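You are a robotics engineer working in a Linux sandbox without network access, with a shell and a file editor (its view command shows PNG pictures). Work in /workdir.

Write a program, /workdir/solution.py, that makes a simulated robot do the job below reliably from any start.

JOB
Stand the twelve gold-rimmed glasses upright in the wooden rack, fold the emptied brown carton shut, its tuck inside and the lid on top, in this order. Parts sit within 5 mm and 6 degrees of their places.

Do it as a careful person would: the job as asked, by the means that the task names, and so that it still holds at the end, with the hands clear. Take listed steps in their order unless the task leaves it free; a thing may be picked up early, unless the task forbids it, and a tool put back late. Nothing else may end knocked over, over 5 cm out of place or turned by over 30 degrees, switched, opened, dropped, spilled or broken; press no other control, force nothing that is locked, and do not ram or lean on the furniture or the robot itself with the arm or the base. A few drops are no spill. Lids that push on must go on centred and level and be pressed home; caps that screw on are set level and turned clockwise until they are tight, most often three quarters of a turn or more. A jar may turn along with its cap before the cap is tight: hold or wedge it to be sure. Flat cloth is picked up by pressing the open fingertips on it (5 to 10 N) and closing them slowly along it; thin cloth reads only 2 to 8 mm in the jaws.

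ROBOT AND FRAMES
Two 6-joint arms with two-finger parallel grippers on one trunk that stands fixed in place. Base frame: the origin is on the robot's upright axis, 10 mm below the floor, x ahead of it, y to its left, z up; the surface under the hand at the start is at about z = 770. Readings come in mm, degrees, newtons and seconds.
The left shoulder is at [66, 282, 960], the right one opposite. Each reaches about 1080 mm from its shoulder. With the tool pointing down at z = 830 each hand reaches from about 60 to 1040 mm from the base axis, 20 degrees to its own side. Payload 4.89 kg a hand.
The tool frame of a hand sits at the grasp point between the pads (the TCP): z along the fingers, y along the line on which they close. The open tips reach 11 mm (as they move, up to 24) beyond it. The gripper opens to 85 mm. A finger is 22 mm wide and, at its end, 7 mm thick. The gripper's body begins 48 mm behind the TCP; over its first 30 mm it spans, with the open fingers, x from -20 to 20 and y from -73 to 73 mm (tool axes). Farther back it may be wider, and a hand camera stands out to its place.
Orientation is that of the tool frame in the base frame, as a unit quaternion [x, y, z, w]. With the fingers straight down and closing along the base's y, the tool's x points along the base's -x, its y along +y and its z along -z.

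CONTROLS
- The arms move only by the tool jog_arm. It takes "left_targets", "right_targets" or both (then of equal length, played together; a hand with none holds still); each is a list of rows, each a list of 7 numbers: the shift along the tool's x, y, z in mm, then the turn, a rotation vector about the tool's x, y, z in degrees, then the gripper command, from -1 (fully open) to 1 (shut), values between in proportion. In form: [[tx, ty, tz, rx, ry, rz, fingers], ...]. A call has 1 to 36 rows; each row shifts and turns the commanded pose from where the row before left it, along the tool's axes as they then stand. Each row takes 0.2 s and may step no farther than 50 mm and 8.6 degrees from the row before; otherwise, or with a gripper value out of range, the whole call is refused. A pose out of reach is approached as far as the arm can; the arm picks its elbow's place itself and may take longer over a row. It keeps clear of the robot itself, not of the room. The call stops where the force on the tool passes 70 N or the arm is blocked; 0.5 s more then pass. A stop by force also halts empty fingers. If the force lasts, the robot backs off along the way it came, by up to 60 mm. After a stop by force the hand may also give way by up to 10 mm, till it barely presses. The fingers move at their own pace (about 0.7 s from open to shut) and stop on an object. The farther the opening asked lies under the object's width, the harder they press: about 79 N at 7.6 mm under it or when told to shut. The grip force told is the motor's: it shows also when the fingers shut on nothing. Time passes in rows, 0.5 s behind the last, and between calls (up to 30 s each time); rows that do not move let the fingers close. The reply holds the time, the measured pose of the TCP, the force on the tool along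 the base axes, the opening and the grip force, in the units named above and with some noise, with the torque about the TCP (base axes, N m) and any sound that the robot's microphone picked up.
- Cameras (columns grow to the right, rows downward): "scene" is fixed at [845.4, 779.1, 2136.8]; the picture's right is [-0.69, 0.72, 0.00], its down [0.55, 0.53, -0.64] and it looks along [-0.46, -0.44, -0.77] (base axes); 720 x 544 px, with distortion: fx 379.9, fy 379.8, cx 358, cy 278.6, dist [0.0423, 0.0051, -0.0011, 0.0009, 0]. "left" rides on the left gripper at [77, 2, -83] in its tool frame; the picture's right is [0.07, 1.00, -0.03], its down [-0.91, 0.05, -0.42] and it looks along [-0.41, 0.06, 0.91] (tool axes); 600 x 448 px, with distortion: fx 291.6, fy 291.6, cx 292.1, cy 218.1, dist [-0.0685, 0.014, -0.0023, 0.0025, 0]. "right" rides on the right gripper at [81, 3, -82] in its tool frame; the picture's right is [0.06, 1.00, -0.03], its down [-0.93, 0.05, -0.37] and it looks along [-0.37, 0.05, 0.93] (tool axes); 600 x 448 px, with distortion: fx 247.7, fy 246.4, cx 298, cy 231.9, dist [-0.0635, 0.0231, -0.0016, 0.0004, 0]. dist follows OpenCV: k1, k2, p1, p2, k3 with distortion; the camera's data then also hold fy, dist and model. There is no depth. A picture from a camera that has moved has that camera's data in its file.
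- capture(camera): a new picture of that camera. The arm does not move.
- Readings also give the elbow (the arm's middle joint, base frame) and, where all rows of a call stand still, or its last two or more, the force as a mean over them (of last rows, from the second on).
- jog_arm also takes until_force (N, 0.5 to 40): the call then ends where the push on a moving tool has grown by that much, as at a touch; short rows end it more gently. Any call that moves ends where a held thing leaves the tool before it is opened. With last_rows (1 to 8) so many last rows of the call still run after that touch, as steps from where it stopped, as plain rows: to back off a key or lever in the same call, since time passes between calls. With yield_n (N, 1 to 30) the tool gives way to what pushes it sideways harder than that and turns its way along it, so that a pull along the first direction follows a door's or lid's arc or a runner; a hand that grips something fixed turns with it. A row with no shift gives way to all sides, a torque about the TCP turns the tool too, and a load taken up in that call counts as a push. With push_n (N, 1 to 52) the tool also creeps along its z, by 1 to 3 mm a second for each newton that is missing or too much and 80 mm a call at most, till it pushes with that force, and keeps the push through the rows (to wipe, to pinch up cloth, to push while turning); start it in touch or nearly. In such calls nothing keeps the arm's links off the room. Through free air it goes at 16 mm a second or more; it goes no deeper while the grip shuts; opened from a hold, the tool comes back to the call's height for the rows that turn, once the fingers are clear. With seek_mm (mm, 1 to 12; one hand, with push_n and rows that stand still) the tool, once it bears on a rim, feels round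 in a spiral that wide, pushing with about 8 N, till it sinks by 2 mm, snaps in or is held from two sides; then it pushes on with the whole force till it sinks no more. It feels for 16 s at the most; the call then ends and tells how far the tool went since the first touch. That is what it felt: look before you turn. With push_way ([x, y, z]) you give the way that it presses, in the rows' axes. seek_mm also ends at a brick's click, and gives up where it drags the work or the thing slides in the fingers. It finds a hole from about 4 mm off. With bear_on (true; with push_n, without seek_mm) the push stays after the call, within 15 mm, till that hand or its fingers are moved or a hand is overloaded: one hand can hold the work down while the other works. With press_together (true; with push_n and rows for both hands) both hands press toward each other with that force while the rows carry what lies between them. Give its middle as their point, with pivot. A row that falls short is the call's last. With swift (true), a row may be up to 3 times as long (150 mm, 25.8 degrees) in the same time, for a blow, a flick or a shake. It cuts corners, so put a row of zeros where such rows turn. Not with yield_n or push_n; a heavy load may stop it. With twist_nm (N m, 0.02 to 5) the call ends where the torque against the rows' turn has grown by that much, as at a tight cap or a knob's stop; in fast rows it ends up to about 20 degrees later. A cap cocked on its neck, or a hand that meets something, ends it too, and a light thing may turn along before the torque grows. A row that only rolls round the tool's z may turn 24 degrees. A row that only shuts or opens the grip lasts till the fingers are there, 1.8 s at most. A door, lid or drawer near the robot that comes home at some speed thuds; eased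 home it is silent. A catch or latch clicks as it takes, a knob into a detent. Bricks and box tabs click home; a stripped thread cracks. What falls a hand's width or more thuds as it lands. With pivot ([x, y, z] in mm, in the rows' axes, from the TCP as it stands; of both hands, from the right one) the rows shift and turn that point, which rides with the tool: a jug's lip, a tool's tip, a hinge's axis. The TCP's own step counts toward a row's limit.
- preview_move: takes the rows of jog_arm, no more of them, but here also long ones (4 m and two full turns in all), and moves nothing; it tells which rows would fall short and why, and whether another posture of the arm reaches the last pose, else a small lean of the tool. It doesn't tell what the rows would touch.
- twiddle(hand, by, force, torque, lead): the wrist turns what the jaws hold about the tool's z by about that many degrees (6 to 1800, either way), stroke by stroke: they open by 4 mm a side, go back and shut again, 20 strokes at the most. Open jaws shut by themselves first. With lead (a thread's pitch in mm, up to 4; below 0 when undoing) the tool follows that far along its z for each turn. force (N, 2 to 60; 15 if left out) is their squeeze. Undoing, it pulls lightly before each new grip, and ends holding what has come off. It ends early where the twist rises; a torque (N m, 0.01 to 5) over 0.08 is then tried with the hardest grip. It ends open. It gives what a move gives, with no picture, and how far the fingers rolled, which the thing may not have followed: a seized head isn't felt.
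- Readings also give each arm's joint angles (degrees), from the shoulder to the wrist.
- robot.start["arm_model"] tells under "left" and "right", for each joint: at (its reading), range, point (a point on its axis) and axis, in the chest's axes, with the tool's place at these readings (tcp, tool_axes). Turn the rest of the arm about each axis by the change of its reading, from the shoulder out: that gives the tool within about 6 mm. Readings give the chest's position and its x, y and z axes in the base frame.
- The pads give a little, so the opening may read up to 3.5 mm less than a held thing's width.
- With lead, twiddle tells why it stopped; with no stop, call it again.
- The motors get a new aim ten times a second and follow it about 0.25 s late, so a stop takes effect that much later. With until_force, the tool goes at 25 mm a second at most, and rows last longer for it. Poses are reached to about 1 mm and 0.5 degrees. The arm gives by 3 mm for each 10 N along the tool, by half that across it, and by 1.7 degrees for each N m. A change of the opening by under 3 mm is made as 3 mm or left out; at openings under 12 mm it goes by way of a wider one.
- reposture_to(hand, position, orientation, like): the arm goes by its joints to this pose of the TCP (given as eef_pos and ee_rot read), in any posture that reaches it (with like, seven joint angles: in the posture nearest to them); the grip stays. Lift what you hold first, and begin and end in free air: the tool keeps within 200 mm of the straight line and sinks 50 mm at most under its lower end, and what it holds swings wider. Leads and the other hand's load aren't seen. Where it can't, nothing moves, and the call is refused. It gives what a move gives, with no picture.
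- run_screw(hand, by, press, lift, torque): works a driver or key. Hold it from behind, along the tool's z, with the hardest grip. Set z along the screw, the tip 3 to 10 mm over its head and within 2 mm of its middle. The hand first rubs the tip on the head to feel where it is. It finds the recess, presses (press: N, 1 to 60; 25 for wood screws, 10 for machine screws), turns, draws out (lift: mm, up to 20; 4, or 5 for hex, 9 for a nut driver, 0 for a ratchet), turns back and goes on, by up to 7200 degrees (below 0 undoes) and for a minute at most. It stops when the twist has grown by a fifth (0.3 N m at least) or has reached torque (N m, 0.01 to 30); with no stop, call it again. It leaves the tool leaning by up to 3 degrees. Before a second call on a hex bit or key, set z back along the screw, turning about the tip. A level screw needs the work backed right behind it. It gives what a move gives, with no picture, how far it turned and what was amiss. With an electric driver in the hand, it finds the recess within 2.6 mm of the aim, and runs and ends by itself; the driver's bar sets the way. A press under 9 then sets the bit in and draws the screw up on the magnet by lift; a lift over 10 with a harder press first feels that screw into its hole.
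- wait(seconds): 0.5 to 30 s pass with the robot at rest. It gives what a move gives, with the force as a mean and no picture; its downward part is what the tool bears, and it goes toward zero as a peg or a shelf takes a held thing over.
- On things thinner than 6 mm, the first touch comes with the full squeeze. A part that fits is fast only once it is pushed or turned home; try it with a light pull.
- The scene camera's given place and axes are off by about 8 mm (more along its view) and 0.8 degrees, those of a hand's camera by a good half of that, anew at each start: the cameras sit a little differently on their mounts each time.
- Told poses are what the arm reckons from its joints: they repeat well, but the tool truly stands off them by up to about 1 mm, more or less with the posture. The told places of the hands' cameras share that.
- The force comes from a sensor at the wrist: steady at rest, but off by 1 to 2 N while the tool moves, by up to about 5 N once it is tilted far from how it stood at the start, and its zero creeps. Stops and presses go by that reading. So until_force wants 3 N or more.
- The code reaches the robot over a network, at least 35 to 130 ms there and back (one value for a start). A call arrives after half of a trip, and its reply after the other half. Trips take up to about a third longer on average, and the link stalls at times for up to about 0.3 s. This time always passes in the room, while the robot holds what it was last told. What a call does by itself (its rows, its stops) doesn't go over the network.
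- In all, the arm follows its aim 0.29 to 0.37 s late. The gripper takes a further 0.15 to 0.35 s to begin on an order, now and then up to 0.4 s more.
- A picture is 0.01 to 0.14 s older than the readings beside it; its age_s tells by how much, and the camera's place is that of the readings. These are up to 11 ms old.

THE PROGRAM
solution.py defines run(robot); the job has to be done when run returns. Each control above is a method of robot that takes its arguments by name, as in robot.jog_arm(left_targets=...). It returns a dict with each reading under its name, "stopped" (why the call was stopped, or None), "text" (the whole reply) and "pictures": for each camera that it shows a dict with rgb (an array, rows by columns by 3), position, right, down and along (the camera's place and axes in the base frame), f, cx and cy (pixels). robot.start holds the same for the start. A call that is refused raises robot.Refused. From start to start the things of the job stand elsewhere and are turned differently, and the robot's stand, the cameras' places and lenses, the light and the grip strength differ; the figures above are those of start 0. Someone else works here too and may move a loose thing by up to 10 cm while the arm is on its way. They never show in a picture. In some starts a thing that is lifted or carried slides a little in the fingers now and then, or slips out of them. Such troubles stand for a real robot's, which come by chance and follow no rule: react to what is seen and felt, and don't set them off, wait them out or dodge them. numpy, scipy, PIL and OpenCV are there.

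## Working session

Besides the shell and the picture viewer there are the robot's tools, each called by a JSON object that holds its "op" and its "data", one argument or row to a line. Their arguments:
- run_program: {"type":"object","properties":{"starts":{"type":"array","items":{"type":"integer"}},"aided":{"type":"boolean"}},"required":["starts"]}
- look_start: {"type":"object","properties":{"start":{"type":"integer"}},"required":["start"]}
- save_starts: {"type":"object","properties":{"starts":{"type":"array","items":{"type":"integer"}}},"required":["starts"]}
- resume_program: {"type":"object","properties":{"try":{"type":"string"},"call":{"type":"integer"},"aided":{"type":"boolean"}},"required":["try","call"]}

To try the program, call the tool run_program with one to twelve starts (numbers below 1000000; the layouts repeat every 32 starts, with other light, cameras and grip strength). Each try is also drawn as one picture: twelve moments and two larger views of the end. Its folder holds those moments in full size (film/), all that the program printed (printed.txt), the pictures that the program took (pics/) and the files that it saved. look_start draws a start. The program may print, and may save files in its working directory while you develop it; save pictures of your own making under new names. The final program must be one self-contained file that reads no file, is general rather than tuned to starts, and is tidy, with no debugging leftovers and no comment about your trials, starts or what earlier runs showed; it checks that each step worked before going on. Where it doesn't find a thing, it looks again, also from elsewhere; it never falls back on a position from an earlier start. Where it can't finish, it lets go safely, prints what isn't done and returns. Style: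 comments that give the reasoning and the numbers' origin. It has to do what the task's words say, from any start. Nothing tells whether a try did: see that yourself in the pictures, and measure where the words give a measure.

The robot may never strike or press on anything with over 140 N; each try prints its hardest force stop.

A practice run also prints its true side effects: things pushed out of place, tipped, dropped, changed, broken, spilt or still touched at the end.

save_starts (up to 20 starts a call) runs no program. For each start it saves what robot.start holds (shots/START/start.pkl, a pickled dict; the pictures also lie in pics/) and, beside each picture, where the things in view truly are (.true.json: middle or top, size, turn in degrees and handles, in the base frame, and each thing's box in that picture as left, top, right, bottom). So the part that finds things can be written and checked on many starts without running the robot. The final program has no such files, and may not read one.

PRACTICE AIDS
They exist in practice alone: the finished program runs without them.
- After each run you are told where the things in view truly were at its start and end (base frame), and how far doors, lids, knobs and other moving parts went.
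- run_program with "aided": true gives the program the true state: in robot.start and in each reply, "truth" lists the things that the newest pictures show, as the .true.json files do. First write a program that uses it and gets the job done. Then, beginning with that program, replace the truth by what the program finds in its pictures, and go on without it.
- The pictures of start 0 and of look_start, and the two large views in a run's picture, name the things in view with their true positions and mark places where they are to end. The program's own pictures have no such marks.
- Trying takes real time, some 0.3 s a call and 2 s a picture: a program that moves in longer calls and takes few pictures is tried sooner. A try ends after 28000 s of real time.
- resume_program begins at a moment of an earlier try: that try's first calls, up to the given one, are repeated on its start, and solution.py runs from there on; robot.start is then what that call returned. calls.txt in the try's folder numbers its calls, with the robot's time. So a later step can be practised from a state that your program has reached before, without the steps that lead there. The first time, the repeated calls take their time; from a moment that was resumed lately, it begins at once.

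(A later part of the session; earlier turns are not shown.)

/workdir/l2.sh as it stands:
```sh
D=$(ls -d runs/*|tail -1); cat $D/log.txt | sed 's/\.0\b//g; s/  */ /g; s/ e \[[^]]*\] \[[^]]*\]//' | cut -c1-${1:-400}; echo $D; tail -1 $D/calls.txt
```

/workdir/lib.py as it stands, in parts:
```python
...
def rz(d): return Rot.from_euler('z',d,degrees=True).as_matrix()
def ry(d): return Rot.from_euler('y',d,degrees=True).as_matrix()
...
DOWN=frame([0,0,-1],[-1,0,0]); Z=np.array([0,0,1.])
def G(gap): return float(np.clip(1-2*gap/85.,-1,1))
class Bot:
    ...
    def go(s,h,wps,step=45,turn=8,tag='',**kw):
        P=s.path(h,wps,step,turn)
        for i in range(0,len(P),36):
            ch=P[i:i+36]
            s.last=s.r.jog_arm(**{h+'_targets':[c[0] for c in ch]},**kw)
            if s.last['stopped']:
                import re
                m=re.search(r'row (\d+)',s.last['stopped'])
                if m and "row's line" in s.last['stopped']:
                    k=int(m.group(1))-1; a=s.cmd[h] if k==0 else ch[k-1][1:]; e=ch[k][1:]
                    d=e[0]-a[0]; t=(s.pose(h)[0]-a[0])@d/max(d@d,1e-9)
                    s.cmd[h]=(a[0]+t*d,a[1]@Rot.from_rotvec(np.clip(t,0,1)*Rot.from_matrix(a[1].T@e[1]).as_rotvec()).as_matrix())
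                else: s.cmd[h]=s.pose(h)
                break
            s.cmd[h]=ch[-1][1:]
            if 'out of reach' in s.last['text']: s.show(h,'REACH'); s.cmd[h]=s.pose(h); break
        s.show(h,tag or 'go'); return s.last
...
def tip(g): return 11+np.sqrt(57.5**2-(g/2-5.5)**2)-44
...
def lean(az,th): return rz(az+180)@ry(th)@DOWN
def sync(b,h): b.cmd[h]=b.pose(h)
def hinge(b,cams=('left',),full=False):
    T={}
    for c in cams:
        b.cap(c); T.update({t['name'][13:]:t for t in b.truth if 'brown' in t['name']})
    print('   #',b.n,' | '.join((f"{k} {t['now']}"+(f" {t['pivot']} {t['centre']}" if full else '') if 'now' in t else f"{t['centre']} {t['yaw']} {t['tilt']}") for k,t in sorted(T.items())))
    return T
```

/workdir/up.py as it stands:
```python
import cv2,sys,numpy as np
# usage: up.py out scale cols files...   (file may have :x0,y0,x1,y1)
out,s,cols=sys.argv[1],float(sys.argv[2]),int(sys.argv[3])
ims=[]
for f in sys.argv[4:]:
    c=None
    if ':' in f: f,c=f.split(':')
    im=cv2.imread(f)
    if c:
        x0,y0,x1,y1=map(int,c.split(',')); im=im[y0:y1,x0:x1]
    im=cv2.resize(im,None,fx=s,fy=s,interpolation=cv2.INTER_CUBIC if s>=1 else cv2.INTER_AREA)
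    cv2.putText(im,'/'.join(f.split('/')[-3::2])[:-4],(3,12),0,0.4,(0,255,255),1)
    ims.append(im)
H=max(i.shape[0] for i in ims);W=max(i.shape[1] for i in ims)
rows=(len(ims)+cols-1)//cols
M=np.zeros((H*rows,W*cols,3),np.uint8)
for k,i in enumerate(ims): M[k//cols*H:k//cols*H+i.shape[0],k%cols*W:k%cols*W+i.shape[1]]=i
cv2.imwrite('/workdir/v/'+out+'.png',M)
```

```bash
cd /workdir && cat > e13.py <<'E'
def run(robot):
    b=Bot(robot); L,Rt='left','right'; yaw=-1.4; C=np.array([796,147,769.])
    def P(u,v,z): return C+rz(yaw)@[u,v,z]
    def e(a): return np.array([-np.cos(np.radians(a)),np.sin(np.radians(a))])
    def Q(w,v=0): return P(w[0],v,w[1])
    b.go(Rt,[([730,-20,930],lean(78,55),-1)])
    F0=np.array([-81.5,2]); B0=np.array([81.5,2])
    def pinch(a,f):
        T=F0+65.5*e(a)+53*e(a+f); return Q(T+30*e(a+f+90),25),rz(yaw)@ry(a+f)@rz(90)@DOWN
    p,R=pinch(0,0)
    b.go(L,[(p+60*Z,R,G(40))]); sync(b,L)
    b.go(L,[(p,R),(p,R,1)],step=15); hinge(b,(Rt,))
    b.go(L,[pinch(35*t,20*t) for t in np.linspace(0,1,12)]); hinge(b,(Rt,),True)
    p,R=b.cmd[L]; b.go(L,[(p,R,G(20)),(p-35*R[:,2],R)]); hinge(b,(Rt,))
    R=lean(yaw,30); g=50
    def touch(w,n):
        n3=rz(yaw)@[n[0],0,n[1]]; c=min([R@[s,0,tip(g)] for s in(-11,11)],key=lambda c:c@n3)
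        return Q(w+n*.8)-c,R
    def front(a,f,out=0): return touch(F0+65.5*e(a)+42*e(a+f)+out*e(a+f-90),e(a+f-90))
    p=front(35,20,25)[0]
    b.go(L,[(P(-130,0,170),rz(45)@DOWN,G(g)),(np.r_[p[:2],769+170],R),(p,R)]); sync(b,L); hinge(b,(L,))
    b.go(L,[front(a,20) for a in np.linspace(35,65,6)]); hinge(b,(Rt,))
    b.go(L,[front(a,20) for a in np.linspace(65,90,6)]); hinge(b,(Rt,))
    b.go(L,[front(90,f) for f in np.linspace(20,55,6)]); hinge(b,(Rt,))
    b.go(L,[front(90,f) for f in np.linspace(55,90,6)]); hinge(b,(Rt,),True)
    b.go(L,[(b.cmd[L][0]-6*Z,R)],step=2,until_force=4); b.go(L,[(b.cmd[L][0]+60*Z,R)]); T=hinge(b,(L,Rt,),True)
    def edge(a,l,out=0):
        w=B0+67.5*e(90+a)+124*e(l+a); return Q(w)-R@[-11-out,0,tip(g)-22],R
    p=edge(42,60,12)[0]
    b.go(L,[(P(0,0,230),R),(np.r_[p[:2],769+230],R),(p,R)]); sync(b,L); hinge(b,(L,))
    b.go(L,[edge(a,60) for a in np.linspace(42,20,8)]); hinge(b,(Rt,))
    b.go(L,[edge(a,60) for a in np.linspace(20,0,8)]); hinge(b,(Rt,))
    def lid(l): return touch(B0+67.5*e(90)+102*e(l),e(l+90))
    b.go(L,[lid(l) for l in np.linspace(60,30,8)]); hinge(b,(Rt,))
    b.go(L,[lid(l) for l in np.linspace(30,0,8)]); hinge(b,(Rt,))
    b.go(L,[(b.cmd[L][0]-6*Z,R)],step=2,until_force=4); b.go(L,[(b.cmd[L][0]+100*Z,R)]); T=hinge(b,(L,Rt,),True)
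E
cat lib.py e13.py > solution.py
```

```text
(no output)
```

{"op": "resume_program", "data": {
  "try": "runs/019_start0",
  "call": 261,
  "aided": true
}}

```text
start 0: the program ran to its end; ended at 552 s after 36 calls; force stops 0; side effects: none; picture: runs/020_start0/film.png
truly, at the start (base frame, mm): wooden glass rack middle [694.0, -105.0, 778.0], turned -74.0 degrees; gold-rimmed shot glass middle [853.0, 236.0, 803.0], turned -93.0 degrees; gold-rimmed shot glass middle [850.0, 185.0, 803.0], turned -93.0 degrees; gold-rimmed shot glass middle [848.0, 134.0, 803.0], turned -93.0 degrees; gold-rimmed shot glass middle [845.0, 82.0, 803.0], turned -93.0 degrees; gold-rimmed shot glass middle [800.0, 239.0, 803.0], turned -93.0 degrees; gold-rimmed shot glass middle [798.0, 188.0, 803.0], turned -93.0 degrees; gold-rimmed shot glass middle [795.0, 136.0, 803.0], turned -93.0 degrees; gold-rimmed shot glass middle [792.0, 85.0, 803.0], turned -93.0 degrees; gold-rimmed shot glass middle [748.0, 242.0, 803.0], turned -93.0 degrees; gold-rimmed shot glass middle [745.0, 190.0, 803.0], turned -93.0 degrees; gold-rimmed shot glass middle [742.0, 139.0, 803.0], turned -93.0 degrees; gold-rimmed shot glass middle [739.0, 88.0, 803.0], turned -93.0 degrees; brown carton middle [796.0, 162.0, 802.0], turned -93.0 degrees; kitchen scale tare button middle [664.0, 374.0, 789.0], slid to -0.0 (shut 0.0, open 2.0); brown carton slotted tuck middle [604.0, 172.0, 782.0], turned to 40.0 degrees (shut 0.0, open 80.0)
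truly, at the end (base frame, mm): wooden glass rack middle [694.0, -105.0, 778.0], turned -74.0 degrees; gold-rimmed shot glass middle [687.0, -76.0, 809.0], turned -94.0 degrees; gold-rimmed shot glass middle [719.0, -196.0, 809.0], turned 65.0 degrees; gold-rimmed shot glass middle [645.0, -153.0, 809.0], turned -94.0 degrees; gold-rimmed shot glass middle [659.0, -212.0, 809.0], turned 70.0 degrees; gold-rimmed shot glass middle [702.0, -136.0, 809.0], turned 63.0 degrees; gold-rimmed shot glass middle [625.0, -93.0, 809.0], turned -94.0 degrees; gold-rimmed shot glass middle [780.0, -178.0, 809.0], turned 64.0 degrees; gold-rimmed shot glass middle [726.0, 0.0, 809.0], turned -94.0 degrees; gold-rimmed shot glass middle [611.0, -34.0, 809.0], turned -94.0 degrees; gold-rimmed shot glass middle [763.0, -118.0, 809.0], turned 65.0 degrees; gold-rimmed shot glass middle [666.0, -17.0, 809.0], turned -94.0 degrees; gold-rimmed shot glass middle [745.0, -58.0, 809.0], turned 68.0 degrees; brown carton middle [797.0, 147.0, 802.0], turned -91.0 degrees; brown carton front wall middle [683.0, 150.0, 771.0], turned to 90.0 degrees (shut 0.0, open 90.0); brown carton slotted tuck middle [602.0, 152.0, 793.0], turned to 5.4 degrees (shut 0.0, open 80.0)
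truly, parts that move: kitchen scale tare button slides from 0 (shut) to 2 (open) mm: -0 at the start, -0 to -0 on the way, -0 at the end; brown carton slotted tuck turns from 0 (shut) to 80 (open) degrees: 40 at the start, 0.9 to 40 on the way, 5.4 at the end; brown carton back wall turns from 0 (shut) to 90 (open) degrees: 41.4 at the start, 41.4 to 41.9 on the way, 41.9 at the end; brown carton lid turns from 0 (shut) to 100 (open) degrees: 60.3 at the start, 60.3 to 60.3 on the way, 60.3 at the end; brown carton front wall turns from 0 (shut) to 90 (open) degrees: 90 at the start, 90 to 90 on the way, 90 at the end; brown carton top flap turns from 0 (shut) to 100 (open) degrees: 91.2 at the start, 77.3 to 91.2 on the way, 77.5 at the end
```

```bash
cd /workdir; bash l2.sh 420 | sed 's/stopped.*/STOP/'; D=$(ls -d runs/*|tail -1); python3 up.py a .55 4 $(ls $D/pics/*.png|tail -16)
```

```text
go r t 518.9 [730.4 -20.1 930.9] F [0.3, -3.1, -0.4] gap 85.1 0.1 
go l t 522.1 [596.6 176.6 860.8] F [0.2, 0.4, -0.5] gap 40.3 0 
go l t 525.1 [596.8 176.7 802. ] F [-0.1, 0.3, 2.8] gap 1.5 71.6 
 # 1 [797, 147, 802] -91 0 | slotted tuck 0.9 | top flap 91.2
go l t 528.5 [655.4 175.8 869.5] F [0.6, -0.8, 0.2] gap 1.5 71.5 
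 # 2 [797, 147, 802] -91 0 | slotted tuck 5.3 [629, 151, 851] [637, 151, 857] | top flap 77.3 [663, 151, 811] [646, 151, 831]
go l t 530.3 [684.7 175.5 888.9] F [0.9, -0.3, -0.1] gap 20.1 0.1 
 # 3 [797, 147, 802] -91 0 | front wall 90 | top flap 77.5
REACH l t 536.4 [605. 154.6 939. ] F [0.8, 1.3, -0.4] gap 50.2 0.1 {'left hand out of reach, approached as far as the arm can': 'row 26 (row 26: joint 6 at its end (1 is at the shoulder); short by 4 mm and 7 degrees)'}
go l t 536.4 [605. 154.6 939. ] F [0.8, 1.3, -0.4] gap 50.2 0.1 {'left hand out of reach, approached as far as the arm can': 'row 26 (row 26: joint 6 at its end (1 is at the shoulder); short by 4 mm and 7 degrees)'}
 # 4 [797, 147, 802] -91 0 | slotted tuck 5.4 | top flap 77.5
REACH l t 537.6 [605.9 155.2 935.9] F [0.8, 1, -0.5] gap 50.2 0.1 {'left hand out of reach, approached as far as the arm can': 'row 1 (row 1: joint 6 at its end (1 is at the shoulder); short by 25 mm and 6 degrees)'}
go l t 537.6 [605.9 155.2 935.9] F [0.8, 1, -0.5] gap 50.2 0.1 {'left hand out of reach, approached as far as the arm can': 'row 1 (row 1: joint 6 at its end (1 is at the shoulder); short by 25 mm and 6 degrees)'}
 # 5 [797, 147, 802] -91 0 | slotted tuck 5.4 | top flap 77.5
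REACH l t 538.7 [608.6 156.6 933.7] F [0.4, 1.3, -0.8] gap 50.2 0.1 {'left hand out of reach, approached as far as the arm can': 'row 1 (row 1: joint 6 at its end (1 is at the shoulder); short by 22 mm and 6 degrees)'}
go l t 538.7 [608.6 156.6 933.7] F [0.4, 1.3, -0.8] gap 50.2 0.1 {'left hand out of reach, approached as far as the arm can': 'row 1 (row 1: joint 6 at its end (1 is at the shoulder); short by 22 mm and 6 degrees)'}
 # 6 [797, 147, 802] -91 0 | slotted tuck 5.4 | top flap 77.5
REACH l t 539.9 [613.1 157.4 931.4] F [0.4, 1.2, -0.7] gap 50.2 0.1 {'left hand out of reach, approached as far as the arm can': 'row 1 (row 1: joint 6 at its end (1 is at the shoulder); short by 32 mm and 5 degrees)'}
go l t 539.9 [613.1 157.4 931.4] F [0.4, 1.2, -0.7] gap 50.2 0.1 {'left hand out of reach, approached as far as the arm can': 'row 1 (row 1: joint 6 at its end (1 is at the shoulder); short by 32 mm and 5 degrees)'}
 # 7 [797, 147, 802] -91 0 | slotted tuck 5.4 | top flap 77.5
REACH l t 541 [623.4 159.5 926.6] F [0.3, 1.3, -0.6] gap 50.2 0 {'left hand out of reach, approached as far as the arm can': 'row 1 (row 1: joint 6 at its end (1 is at the shoulder); short by 32 mm and 5 degrees)'}
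go l t 541 [623.4 159.5 926.6] F [0.3, 1.3, -0.6] gap 50.2 0 {'left hand out of reach, approached as far as the arm can': 'row 1 (row 1: joint 6 at its end (1 is at the shoulder); short by 32 mm and 5 degrees)'}
 # 8 [797, 147, 802] -91 0 | slotted tuck 5.4 [598, 152, 783] [602, 152, 793] | top flap 77.5 [650, 151, 771] [624, 152, 777]
REACH l t 542.1 [623.4 160.9 926.3] F [0.7, 0.9, -0.7] gap 50.2 0 {'left hand out of reach, approached as far as the arm can': 'row 1 (row 1: joint 6 at its end (1 is at the shoulder); short by 2 mm and 5 degrees)'}
go l t 542.1 [623.4 160.9 926.3] F [0.7, 0.9, -0.7] gap 50.2 0 {'left hand out of reach, approached as far as the arm can': 'row 1 (row 1: joint 6 at its end (1 is at the shoulder); short by 2 mm and 5 degrees)'}
REACH l t 543.1 [624.1 161.7 928.1] F [0.2, 0.8, -0.4] gap 50.2 0.1 {'left hand out of reach, approached as far as the arm can': 'row 1 (row 1: joint 6 at its end (1 is at the shoulder); short by 18 mm and 5 degrees)'}
go l t 543.1 [624.1 161.7 928.1] F [0.2, 0.8, -0.4] gap 50.2 0.1 {'left hand out of reach, approached as far as the arm can': 'row 1 (row 1: joint 6 at its end (1 is at the shoulder); short by 18 mm and 5 degrees)'}
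 # 10 [797, 147, 802] -91 0 | slotted tuck 5.4 [598, 152, 783] [602, 152, 793] | top flap 77.5 [650, 151, 771] [624, 152, 777]
REACH l t 544.5 [635.7 162.9 933.6] F [0.3, 1.4, -1.1] gap 50.2 0 {'left hand out of reach, approached as far as the arm can': 'row 1 (row 1: joint 6 at its end (1 is at the shoulder); short by 25 mm and 3 degrees)'}
go l t 544.5 [635.7 162.9 933.6] F [0.3, 1.4, -1.1] gap 50.2 0 {'left hand out of reach, approached as far as the arm can': 'row 1 (row 1: joint 6 at its end (1 is at the shoulder); short by 25 mm and 3 degrees)'}
 # 11 [797, 147, 802] -91 0 | slotted tuck 5.4 | top flap 77.5
REACH l t 545.8 [676.7 162.7 935.5] F [0.2, 1.6, -0.7] gap 50.2 0.1 {'left hand out of reach, approached as far as the arm can': 'row 2 (row 2: joint 6 at its end (1 is at the shoulder); short by 40 mm and 3 degrees)'}
go l t 545.8 [676.7 162.7 935.5] F [0.2, 1.6, -0.7] gap 50.2 0.1 {'left hand out of reach, approached as far as the arm can': 'row 2 (row 2: joint 6 at its end (1 is at the shoulder); short by 40 mm and 3 degrees)'}
 # 12 [797, 147, 802] -91 0 | front wall 90 | slotted tuck 5.4
REACH l t 546.9 [698.8 163.2 937.9] F [0.4, 1, -0.6] gap 50.2 0.1 {'left hand out of reach, approached as far as the arm can': 'row 1 (row 1: joint 6 at its end (1 is at the shoulder); short by 21 mm and 2 degrees)'}
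go l t 546.9 [698.8 163.2 937.9] F [0.4, 1, -0.6] gap 50.2 0.1 {'left hand out of reach, approached as far as the arm can': 'row 1 (row 1: joint 6 at its end (1 is at the shoulder); short by 21 mm and 2 degrees)'}
 # 13 [797, 147, 802] -91 0 | front wall 90 | slotted tuck 5.4
REACH l t 548.2 [709.3 163.5 939.5] F [0.4, 1.1, -0.9] gap 50.2 0.1 {'left hand out of reach, approached as far as the arm can': 'row 1 (row 1: joint 6 at its end (1 is at the shoulder); short by 32 mm and 4 degrees)'}
go l t 548.2 [709.3 163.5 939.5] F [0.4, 1.1, -0.9] gap 50.2 0.1 {'left hand out of reach, approached as far as the arm can': 'row 1 (row 1: joint 6 at its end (1 is at the shoulder); short by 32 mm and 4 degrees)'}
 # 14 [797, 147, 802] -91 0 | front wall 90 | slotted tuck 5.4
REACH l t 549.3 [713.1 164. 938.3] F [0.3, 1, -0.9] gap 50.2 0 {'left hand out of reach, approached as far as the arm can': 'row 1 (row 1: joint 6 at its end (1 is at the shoulder); short by 38 mm and 7 degrees)'}
go l t 549.3 [713.1 164. 938.3] F [0.3, 1, -0.9] gap 50.2 0 {'left hand out of reach, approached as far as the arm can': 'row 1 (row 1: joint 6 at its end (1 is at the shoulder); short by 38 mm and 7 degrees)'}
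 # 15 [797, 147, 802] -91 0 | front wall 90 | slotted tuck 5.4
REACH l t 550.5 [713.7 164.8 937.1] F [0.5, 1.5, -0.6] gap 50.2 0.1 {'left hand out of reach, approached as far as the arm can': 'row 1 (row 1: joint 6 at its end (1 is at the shoulder); short by 2 mm and 4 degrees)'}
go l t 550.5 [713.7 164.8 937.1] F [0.5, 1.5, -0.6] gap 50.2 0.1 {'left hand out of reach, approached as far as the arm can': 'row 1 (row 1: joint 6 at its end (1 is at the shoulder); short by 2 mm and 4 degrees)'}
REACH l t 551.5 [713.6 166.3 943.4] F [0.5, 0.9, -1] gap 50.2 0.2 {'left hand out of reach, approached as far as the arm can': 'row 1 (row 1: joint 6 at its end (1 is at the shoulder); short by 28 mm and 4 degrees)'}
go l t 551.5 [713.6 166.3 943.4] F [0.5, 0.9, -1] gap 50.2 0.2 {'left hand out of reach, approached as far as the arm can': 'row 1 (row 1: joint 6 at its end (1 is at the shoulder); short by 28 mm and 4 degrees)'}
 # 17 [797, 147, 802] -91 0 | front wall 90 [716, 149, 771] [683, 150, 771] | slotted tuck 5.4 [598, 152, 783] [602, 152, 793]
runs/020_start0
297 551.8 s capture
```

View /workdir/v/a.png

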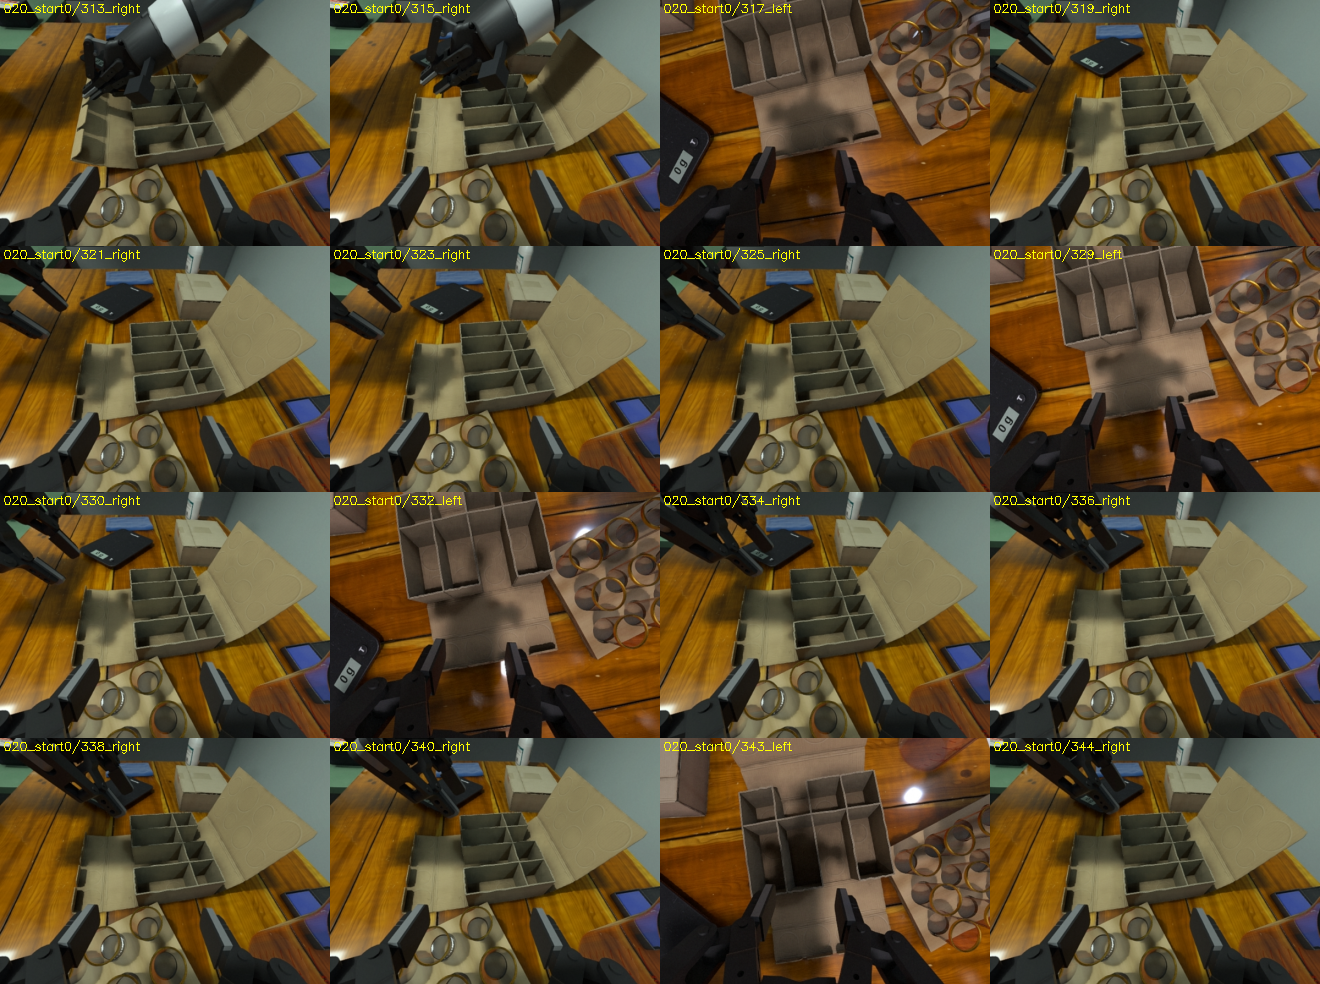

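```bash
cd /workdir && sed -i "s/s.show(h,'REACH'); s.cmd\[h\]=s.pose(h); break/s.show(h,'REACH'); raise Exception('reach')/" lib.py && python3 - <<'E'
s=open('e13.py').read()
s=s.replace("b.go(L,[pinch(35*t,20*t) for t in np.linspace(0,1,12)])","b.go(L,[(pinch(2*t,38*t)[0]+[2*t,0,0],pinch(2*t,38*t)[1]) for t in np.linspace(0,1,10)])")
s=s.replace("R=lean(yaw,30); g=50","R=rz(yaw)@ry(-30)@DOWN; g=50")
s=s.replace("front(35,20,25)","front(0,45,12)").replace("(np.r_[p[:2],769+170],R),(p,R)]); sync(b,L); hinge(b,(L,))","(p+[-10,0,70],R)]); sync(b,L); hinge(b,(L,)); b.go(L,[(p+[-10,0,0],R),(p,R)],step=20)")
s=s.replace("front(a,20) for a in np.linspace(35,65,6)","front(0,a) for a in np.linspace(45,90,8)").replace("front(a,20) for a in np.linspace(65,90,6)","front(a,90) for a in np.linspace(0,30,6)").replace("front(90,f) for f in np.linspace(20,55,6)","front(f,90) for f in np.linspace(30,60,6)").replace("front(90,f) for f in np.linspace(55,90,6)","front(f,90) for f in np.linspace(60,90,6)")
open('e13.py','w').write(s)
E
cat lib.py e13.py > solution.py
```

```text
(no output)
```

{"op": "resume_program", "data": {
  "try": "runs/019_start0",
  "call": 261,
  "aided": true
}}

```text
start 0: the program ran to its end; ended at 563 s after 37 calls; force stops 0; side effects: none; picture: runs/021_start0/film.png
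truly, at the start (base frame, mm): wooden glass rack middle [694.0, -105.0, 778.0], turned -74.0 degrees; gold-rimmed shot glass middle [853.0, 236.0, 803.0], turned -93.0 degrees; gold-rimmed shot glass middle [850.0, 185.0, 803.0], turned -93.0 degrees; gold-rimmed shot glass middle [848.0, 134.0, 803.0], turned -93.0 degrees; gold-rimmed shot glass middle [845.0, 82.0, 803.0], turned -93.0 degrees; gold-rimmed shot glass middle [800.0, 239.0, 803.0], turned -93.0 degrees; gold-rimmed shot glass middle [798.0, 188.0, 803.0], turned -93.0 degrees; gold-rimmed shot glass middle [795.0, 136.0, 803.0], turned -93.0 degrees; gold-rimmed shot glass middle [792.0, 85.0, 803.0], turned -93.0 degrees; gold-rimmed shot glass middle [748.0, 242.0, 803.0], turned -93.0 degrees; gold-rimmed shot glass middle [745.0, 190.0, 803.0], turned -93.0 degrees; gold-rimmed shot glass middle [742.0, 139.0, 803.0], turned -93.0 degrees; gold-rimmed shot glass middle [739.0, 88.0, 803.0], turned -93.0 degrees; brown carton middle [796.0, 162.0, 802.0], turned -93.0 degrees; kitchen scale tare button middle [664.0, 374.0, 789.0], slid to -0.0 (shut 0.0, open 2.0); brown carton slotted tuck middle [604.0, 172.0, 782.0], turned to 40.0 degrees (shut 0.0, open 80.0)
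truly, at the end (base frame, mm): wooden glass rack middle [694.0, -105.0, 778.0], turned -74.0 degrees; gold-rimmed shot glass middle [687.0, -76.0, 809.0], turned -94.0 degrees; gold-rimmed shot glass middle [645.0, -153.0, 809.0], turned -94.0 degrees; gold-rimmed shot glass middle [659.0, -212.0, 809.0], turned 70.0 degrees; gold-rimmed shot glass middle [702.0, -136.0, 809.0], turned 63.0 degrees; gold-rimmed shot glass middle [625.0, -93.0, 809.0], turned -94.0 degrees; gold-rimmed shot glass middle [780.0, -178.0, 809.0], turned 64.0 degrees; gold-rimmed shot glass middle [726.0, 0.0, 809.0], turned -94.0 degrees; gold-rimmed shot glass middle [611.0, -34.0, 809.0], turned -94.0 degrees; gold-rimmed shot glass middle [763.0, -118.0, 809.0], turned 65.0 degrees; gold-rimmed shot glass middle [666.0, -17.0, 809.0], turned -94.0 degrees; gold-rimmed shot glass middle [745.0, -58.0, 809.0], turned 68.0 degrees; brown carton middle [883.0, 146.0, 802.0], turned -91.0 degrees; brown carton front wall middle [769.0, 148.0, 771.0], turned to 90.0 degrees (shut 0.0, open 90.0); brown carton slotted tuck middle [686.0, 150.0, 785.0], turned to 10.7 degrees (shut 0.0, open 80.0); brown carton top flap middle [710.0, 149.0, 773.0], turned to 85.9 degrees (shut 0.0, open 100.0)
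truly, parts that move: kitchen scale tare button slides from 0 (shut) to 2 (open) mm: -0 at the start, -0 to -0 on the way, -0 at the end; brown carton slotted tuck turns from 0 (shut) to 80 (open) degrees: 40 at the start, 0.9 to 40.1 on the way, 10.7 at the end; brown carton front wall turns from 0 (shut) to 90 (open) degrees: 90 at the start, 90 to 90 on the way, 90 at the end; brown carton top flap turns from 0 (shut) to 100 (open) degrees: 88.1 at the start, 60.8 to 91.2 on the way, 85.9 at the end; brown carton lid turns from 0 (shut) to 100 (open) degrees: 60.4 at the start, 60.4 to 60.4 on the way, 60.4 at the end; brown carton back wall turns from 0 (shut) to 90 (open) degrees: 44.5 at the start, 44.5 to 44.5 on the way, 44.5 at the end
```

```bash
cd /workdir && bash l2.sh 420 | sed 's/stopped.*/STOP/'; D=$(ls -d runs/*|tail -1); python3 up.py a .55 4 $(ls $D/pics/*.png|tail -16)
```

```text
go r t 518.9 [730.4 -20.1 930.9] F [0.3, -3.1, -0.4] gap 85.1 0.1 
go l t 522.1 [596.9 176.7 860.8] F [0.1, 0.6, -0.3] gap 40.3 0 
go l t 525.1 [596.7 176.7 801.8] F [0.4, 0.7, 1.6] gap 1.5 71.6 
 # 1 [797, 147, 802] -91 0 | slotted tuck 0.9 | top flap 91.2
go l t 528 [629.9 176.6 830. ] F [0.5, -0.2, 0.1] gap 1.5 71.5 
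 # 2 [802, 147, 803] -91 0 | slotted tuck 10.8 [609, 152, 806] [616, 152, 814] | top flap 68.3 [655, 151, 780] [632, 151, 793]
go l t 529.8 [652.7 176.2 857.2] F [0.6, -0.4, -0.2] gap 20.1 0.1 
 # 3 [802, 147, 802] -91 0 | slotted tuck 10.7 | top flap 68.3
go l t 533.7 [580.2 152.7 874.6] F [0.7, 1.5, -0.5] gap 50.2 0.1 
 # 4 [802, 147, 802] -91 0 | slotted tuck 10.7 | top flap 68.3
go l t 535.6 [590.1 151.9 804.2] F [0.7, 1.6, -0.8] gap 50.2 0.1 
go l t 538.1 [627.8 151.2 824.8] F [0, 1.5, -0.9] gap 50.2 0.1 
 # 5 [835, 146, 802] -91 0 | slotted tuck 10.7 | top flap 67
go l t 540.2 [657.5 150. 852.9] F [0.5, 1.7, -1.3] gap 50.2 0.1 
 # 6 [850, 146, 802] -91 0 | slotted tuck 10.7 | top flap 60.8
go l t 542.3 [697.5 149.3 862.2] F [0.7, 1.2, -0.9] gap 50.2 0 
 # 7 [883, 146, 802] -91 0 | slotted tuck 10.7 | top flap 85.9
go l t 544.5 [755.5 147.3 860.6] F [0.4, 1.6, -0.7] gap 50.2 0.1 
 # 8 [883, 146, 802] -91 0 | front wall 90 [802, 148, 771] [769, 148, 771] | top flap 85.9 [736, 149, 771] [710, 149, 773]
go l t 546 [755.4 147.4 854.5] F [0.7, 1.2, -0.5] gap 50.2 0.1 
go l t 547.2 [755.4 147.4 914.7] F [0.2, 0.9, -0.9] gap 50.2 0.1 
 # 10 [883, 146, 802] -91 0 | front wall 90 [802, 148, 771] [769, 148, 771] | slotted tuck 10.7 [683, 150, 775] [686, 150, 785]
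go l t 549.9 [929.2 143. 929.8] F [0.6, 0.8, -0.1] gap 50.2 0.1 
 # 11 [883, 146, 802] -91 0 | back wall 44.5 | lid 60.4
go l t 552.5 [870. 145.3 949.2] F [0.8, 1, -0.4] gap 50.2 0.1 
 # 12 [883, 146, 802] -91 0 | back wall 44.5 | lid 60.4
go l t 555 [806.3 146.8 938.9] F [1.1, 1.5, -0.9] gap 50.2 0.1 
 # 13 [883, 146, 802] -91 0 | front wall 90 | top flap 85.9
go l t 557.5 [788.5 147.3 913.8] F [0.4, 1.2, -0.7] gap 50.2 0.1 
 # 14 [883, 146, 802] -91 0 | front wall 90 | top flap 85.9
go l t 560.1 [774. 148. 862.7] F [0.7, 1.4, -0.7] gap 50.2 0.1 
 # 15 [883, 146, 802] -91 0 | front wall 90 | top flap 85.9
go l t 561.6 [773.9 147.9 856.6] F [0.4, 1.5, -0.5] gap 50.2 0.1 
go l t 563 [774.2 148.1 956.9] F [1, 1.2, -1] gap 50.2 0.1 
 # 17 [883, 146, 802] -91 0 | front wall 90 [802, 148, 771] [769, 148, 771] | slotted tuck 10.7 [683, 150, 775] [686, 150, 785]
runs/021_start0
298 563.2 s capture
```

View /workdir/v/a.png

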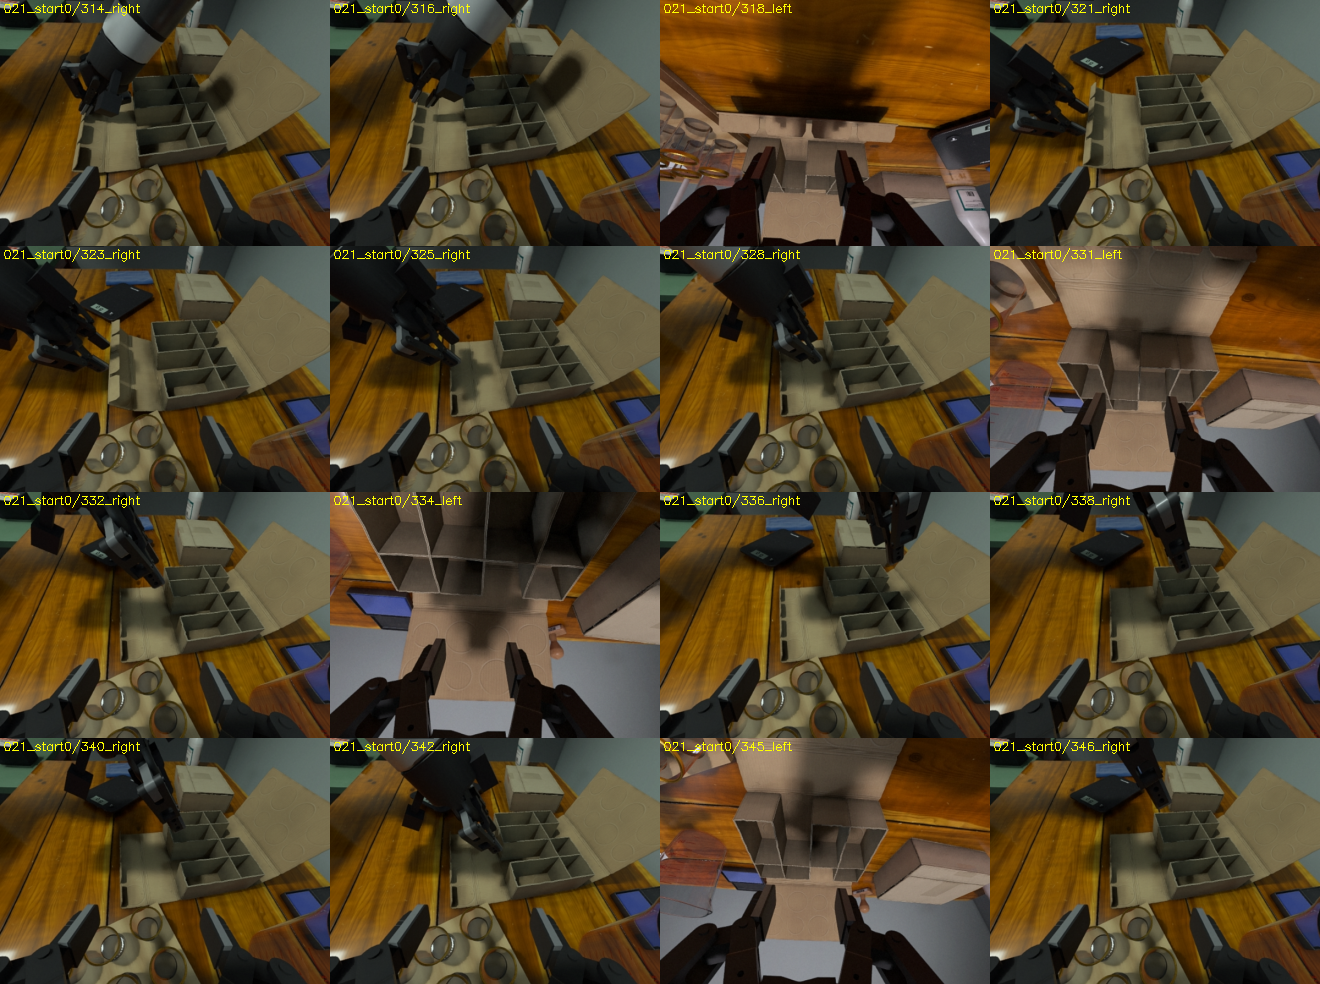

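```bash
cd /workdir && cat > e13.py <<'E'
def run(robot):
    b=Bot(robot); L,Rt='left','right'; yaw=-1.4; C=np.array([796.5,147,769.])
    def P(u,v,z): return C+rz(yaw)@[u,v,z]
    def e(a): return np.array([-np.cos(np.radians(a)),np.sin(np.radians(a))])
    def Q(w,v=0): return P(w[0],v,w[1])
    b.go(Rt,[([730,-20,930],lean(78,55),-1)])
    F0=np.array([-81.5,2]); B0=np.array([81.5,2])
    def TT(a,f): return F0+66*e(a)+53*e(a+f)
    def pinch(a,f,t=0):
        return Q(TT(a,f)+31*e(a+f+t+90),25),rz(yaw)@ry(a+f+t)@rz(90)@DOWN
    p,R=pinch(0,0)
    b.go(L,[(p+60*Z,R,G(40))]); sync(b,L)
    b.go(L,[(p,R),(p,R,1)],step=15)
    b.go(L,[pinch(20*t,38*t) for t in np.linspace(0,1,12)]); hinge(b,(Rt,),True)
    b.go(L,[pinch(20+2*t,38-18*t) for t in np.linspace(0,1,5)]); hinge(b,(Rt,),True)
    b.go(L,[pinch(22-20*t,20) for t in np.linspace(0,1,5)]); hinge(b,(Rt,),True)
    p,R=b.cmd[L]; b.go(L,[(p,R,G(20)),(p-35*R[:,2],R)]); T=hinge(b,(Rt,))
    C[:2]=T['']['centre'][:2]; f0=90-T['top flap']['now']
    R=rz(yaw)@ry(-30)@DOWN; g=50
    def touch(w,n):
        n3=rz(yaw)@[n[0],0,n[1]]; c=min([R@[s,0,tip(g)] for s in(-11,11)],key=lambda c:c@n3)
        return Q(w+n*.8)-c,R
    def at(w,x): return Q(np.array(w))-R@[x,0,tip(g)],R
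    w=TT(0,f0); p=at([w[0]-10,13.5],-11)[0]
    b.go(L,[(P(-170,0,150),rz(45)@DOWN,G(g)),(p+50*Z,R)]); sync(b,L)
    b.go(L,[(p,R),at([w[0]+3,13.5],-11)],step=15); hinge(b,(Rt,))
    def side(a,f): return Q(TT(a,f))-R@[-12,0,tip(g)-8],R
    for a in (0,30,60): b.go(L,[side(x,f0) for x in np.linspace(a,a+30,7)]); hinge(b,(Rt,))
    b.go(L,[(b.cmd[L][0]+[-8,0,0],R)]); hinge(b,(Rt,),True)
    w=TT(90,f0)
    b.go(L,[at(w+[-15,12],0),at(w+[0,8],0)]); hinge(b,(Rt,))
    for a,z in ((f0,45),(45,65)): b.go(L,[at(TT(90,f),0) for f in np.linspace(a,z,6)]); hinge(b,(Rt,))
    b.go(L,[touch(F0+66*e(90)+43*e(90+f),e(f)) for f in np.linspace(65,90,6)]); hinge(b,(Rt,),True)
    b.go(L,[(b.cmd[L][0]-6*Z,R)],step=2,until_force=4); b.go(L,[(b.cmd[L][0]+60*Z,R)]); T=hinge(b,(L,Rt,),True)
    C[:2]=T['']['centre'][:2]
    def edge(a,l,out=0):
        w=B0+67.5*e(90+a)+124*e(l+a); return Q(w)-R@[11+out,0,tip(g)-22],R
    p=edge(42,60,12)[0]
    b.go(L,[(P(0,0,230),R),(np.r_[p[:2],769+230],R),(p,R)]); sync(b,L); hinge(b,(L,))
    b.go(L,[edge(a,60) for a in np.linspace(42,20,8)]); hinge(b,(Rt,))
    b.go(L,[edge(a,60) for a in np.linspace(20,0,8)]); hinge(b,(Rt,))
    def lid(l): return touch(B0+67.5*e(90)+102*e(l),e(l+90))
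    b.go(L,[lid(l) for l in np.linspace(60,30,8)]); hinge(b,(Rt,))
    b.go(L,[lid(l) for l in np.linspace(30,0,8)]); hinge(b,(Rt,))
    b.go(L,[(b.cmd[L][0]-6*Z,R)],step=2,until_force=4); b.go(L,[(b.cmd[L][0]+100*Z,R)]); T=hinge(b,(L,Rt,),True)
E
cat lib.py e13.py > solution.py
```

```text
(no output)
```

{"op": "resume_program", "data": {
  "try": "runs/019_start0",
  "call": 261,
  "aided": true
}}

```text
start 0: the program ran to its end; ended at 575 s after 48 calls; force stops 0; side effects: none; picture: runs/022_start0/film.png
truly, at the start (base frame, mm): wooden glass rack middle [694.0, -105.0, 778.0], turned -74.0 degrees; gold-rimmed shot glass middle [853.0, 236.0, 803.0], turned -93.0 degrees; gold-rimmed shot glass middle [850.0, 185.0, 803.0], turned -93.0 degrees; gold-rimmed shot glass middle [848.0, 134.0, 803.0], turned -93.0 degrees; gold-rimmed shot glass middle [845.0, 82.0, 803.0], turned -93.0 degrees; gold-rimmed shot glass middle [800.0, 239.0, 803.0], turned -93.0 degrees; gold-rimmed shot glass middle [798.0, 188.0, 803.0], turned -93.0 degrees; gold-rimmed shot glass middle [795.0, 136.0, 803.0], turned -93.0 degrees; gold-rimmed shot glass middle [792.0, 85.0, 803.0], turned -93.0 degrees; gold-rimmed shot glass middle [748.0, 242.0, 803.0], turned -93.0 degrees; gold-rimmed shot glass middle [745.0, 190.0, 803.0], turned -93.0 degrees; gold-rimmed shot glass middle [742.0, 139.0, 803.0], turned -93.0 degrees; gold-rimmed shot glass middle [739.0, 88.0, 803.0], turned -93.0 degrees; brown carton middle [796.0, 162.0, 802.0], turned -93.0 degrees; kitchen scale tare button middle [664.0, 374.0, 789.0], slid to -0.0 (shut 0.0, open 2.0); brown carton slotted tuck middle [604.0, 172.0, 782.0], turned to 40.0 degrees (shut 0.0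, open 80.0)
truly, at the end (base frame, mm): wooden glass rack middle [694.0, -105.0, 778.0], turned -74.0 degrees; gold-rimmed shot glass middle [687.0, -76.0, 809.0], turned -94.0 degrees; gold-rimmed shot glass middle [645.0, -153.0, 809.0], turned -94.0 degrees; gold-rimmed shot glass middle [659.0, -212.0, 809.0], turned 70.0 degrees; gold-rimmed shot glass middle [702.0, -136.0, 809.0], turned 63.0 degrees; gold-rimmed shot glass middle [780.0, -178.0, 809.0], turned 64.0 degrees; gold-rimmed shot glass middle [726.0, 0.0, 809.0], turned -94.0 degrees; gold-rimmed shot glass middle [611.0, -34.0, 809.0], turned -94.0 degrees; gold-rimmed shot glass middle [763.0, -118.0, 809.0], turned 65.0 degrees; gold-rimmed shot glass middle [666.0, -17.0, 809.0], turned -94.0 degrees; gold-rimmed shot glass middle [745.0, -58.0, 809.0], turned 68.0 degrees; brown carton middle [795.0, 147.0, 802.0], turned -91.0 degrees; brown carton lid middle [950.0, 143.0, 876.0], turned to 66.5 degrees (shut 0.0, open 100.0); brown carton back wall middle [901.0, 144.0, 795.0], turned to 46.3 degrees (shut 0.0, open 90.0); brown carton front wall middle [681.0, 150.0, 771.0], turned to 90.0 degrees (shut 0.0, open 90.0); measuring jug middle [938.0, -111.0, 842.0], turned -96.0 degrees
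truly, parts that move: kitchen scale tare button slides from 0 (shut) to 2 (open) mm: -0 at the start, -0 to -0 on the way, -0 at the end; brown carton slotted tuck turns from 0 (shut) to 80 (open) degrees: 40 at the start, 1.3 to 40.1 on the way, 6.1 at the end; brown carton front wall turns from 0 (shut) to 90 (open) degrees: 90 at the start, 90 to 90 on the way, 90 at the end; brown carton top flap turns from 0 (shut) to 100 (open) degrees: 88.1 at the start, 66.3 to 91.2 on the way, 86.3 at the end; brown carton back wall turns from 0 (shut) to 90 (open) degrees: 45 at the start, 45 to 46.3 on the way, 46.3 at the end; brown carton lid turns from 0 (shut) to 100 (open) degrees: 60.4 at the start, 29.2 to 66.5 on the way, 66.5 at the end
```

```bash
cd /workdir && bash l2.sh 420 | sed 's/stopped.*/STOP/' | grep "#\|STOP\|REACH"; D=$(ls -d runs/*|tail -1); python3 up.py a .55 5 $(ls $D/pics/*right.png|tail -20|sed 's/$/:70,0,540,330/')
```

```text
 # 1 [800, 147, 802] -91 0 | slotted tuck 9.8 [623, 151, 838] [632, 151, 843] | top flap 66.3 [659, 151, 798] [641, 151, 818]
 # 2 [797, 147, 802] -92 0 | slotted tuck 3.9 [614, 152, 830] [621, 151, 838] | top flap 74.9 [656, 150, 797] [635, 151, 814]
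 # 3 [798, 147, 803] -92 0 | slotted tuck 6 [600, 152, 792] [604, 152, 801] | top flap 78.8 [651, 151, 777] [626, 151, 785]
 # 4 [797, 147, 802] -91 0 | slotted tuck 6 | top flap 86.8
 # 5 [799, 147, 802] -91 0 | slotted tuck 6.1 | top flap 87
 # 6 [801, 147, 802] -91 0 | slotted tuck 6.1 | top flap 86.3
 # 7 [801, 147, 802] -91 0 | slotted tuck 6.1 | top flap 86.3
 # 8 [801, 147, 802] -91 0 | front wall 90 | top flap 86.3
 # 9 [801, 147, 802] -91 0 | front wall 90 [719, 149, 771] [686, 149, 771] | top flap 86.3 [654, 150, 771] [627, 151, 773]
 # 10 [801, 147, 802] -91 0 | front wall 90 | top flap 86.3
 # 11 [801, 147, 802] -91 0 | front wall 90 | top flap 86.3
 # 12 [801, 147, 802] -91 0 | front wall 90 | top flap 86.3
 # 13 [801, 147, 802] -91 0 | front wall 90 [719, 149, 771] [686, 149, 771] | top flap 86.3 [654, 150, 771] [627, 151, 773]
 # 15 [801, 147, 802] -91 0 | back wall 45 [882, 145, 771] [906, 144, 796] | front wall 90 [719, 149, 771] [686, 149, 771]
 # 16 [801, 147, 802] -91 0 | back wall 45 | lid 60.4
 # 17 [795, 147, 802] -91 0 | back wall 46.3 | lid 29.2
 # 18 [795, 147, 802] -91 0 | back wall 46.3 | lid 66.5
 # 19 [795, 147, 802] -91 0 | back wall 46.3 | lid 66.5
 # 20 [795, 147, 802] -91 0 | back wall 46.3 | front wall 90
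 # 22 [795, 147, 802] -91 0 | back wall 46.3 [877, 145, 771] [901, 144, 795] | lid 66.5 [926, 144, 818] [950, 143, 876]
```

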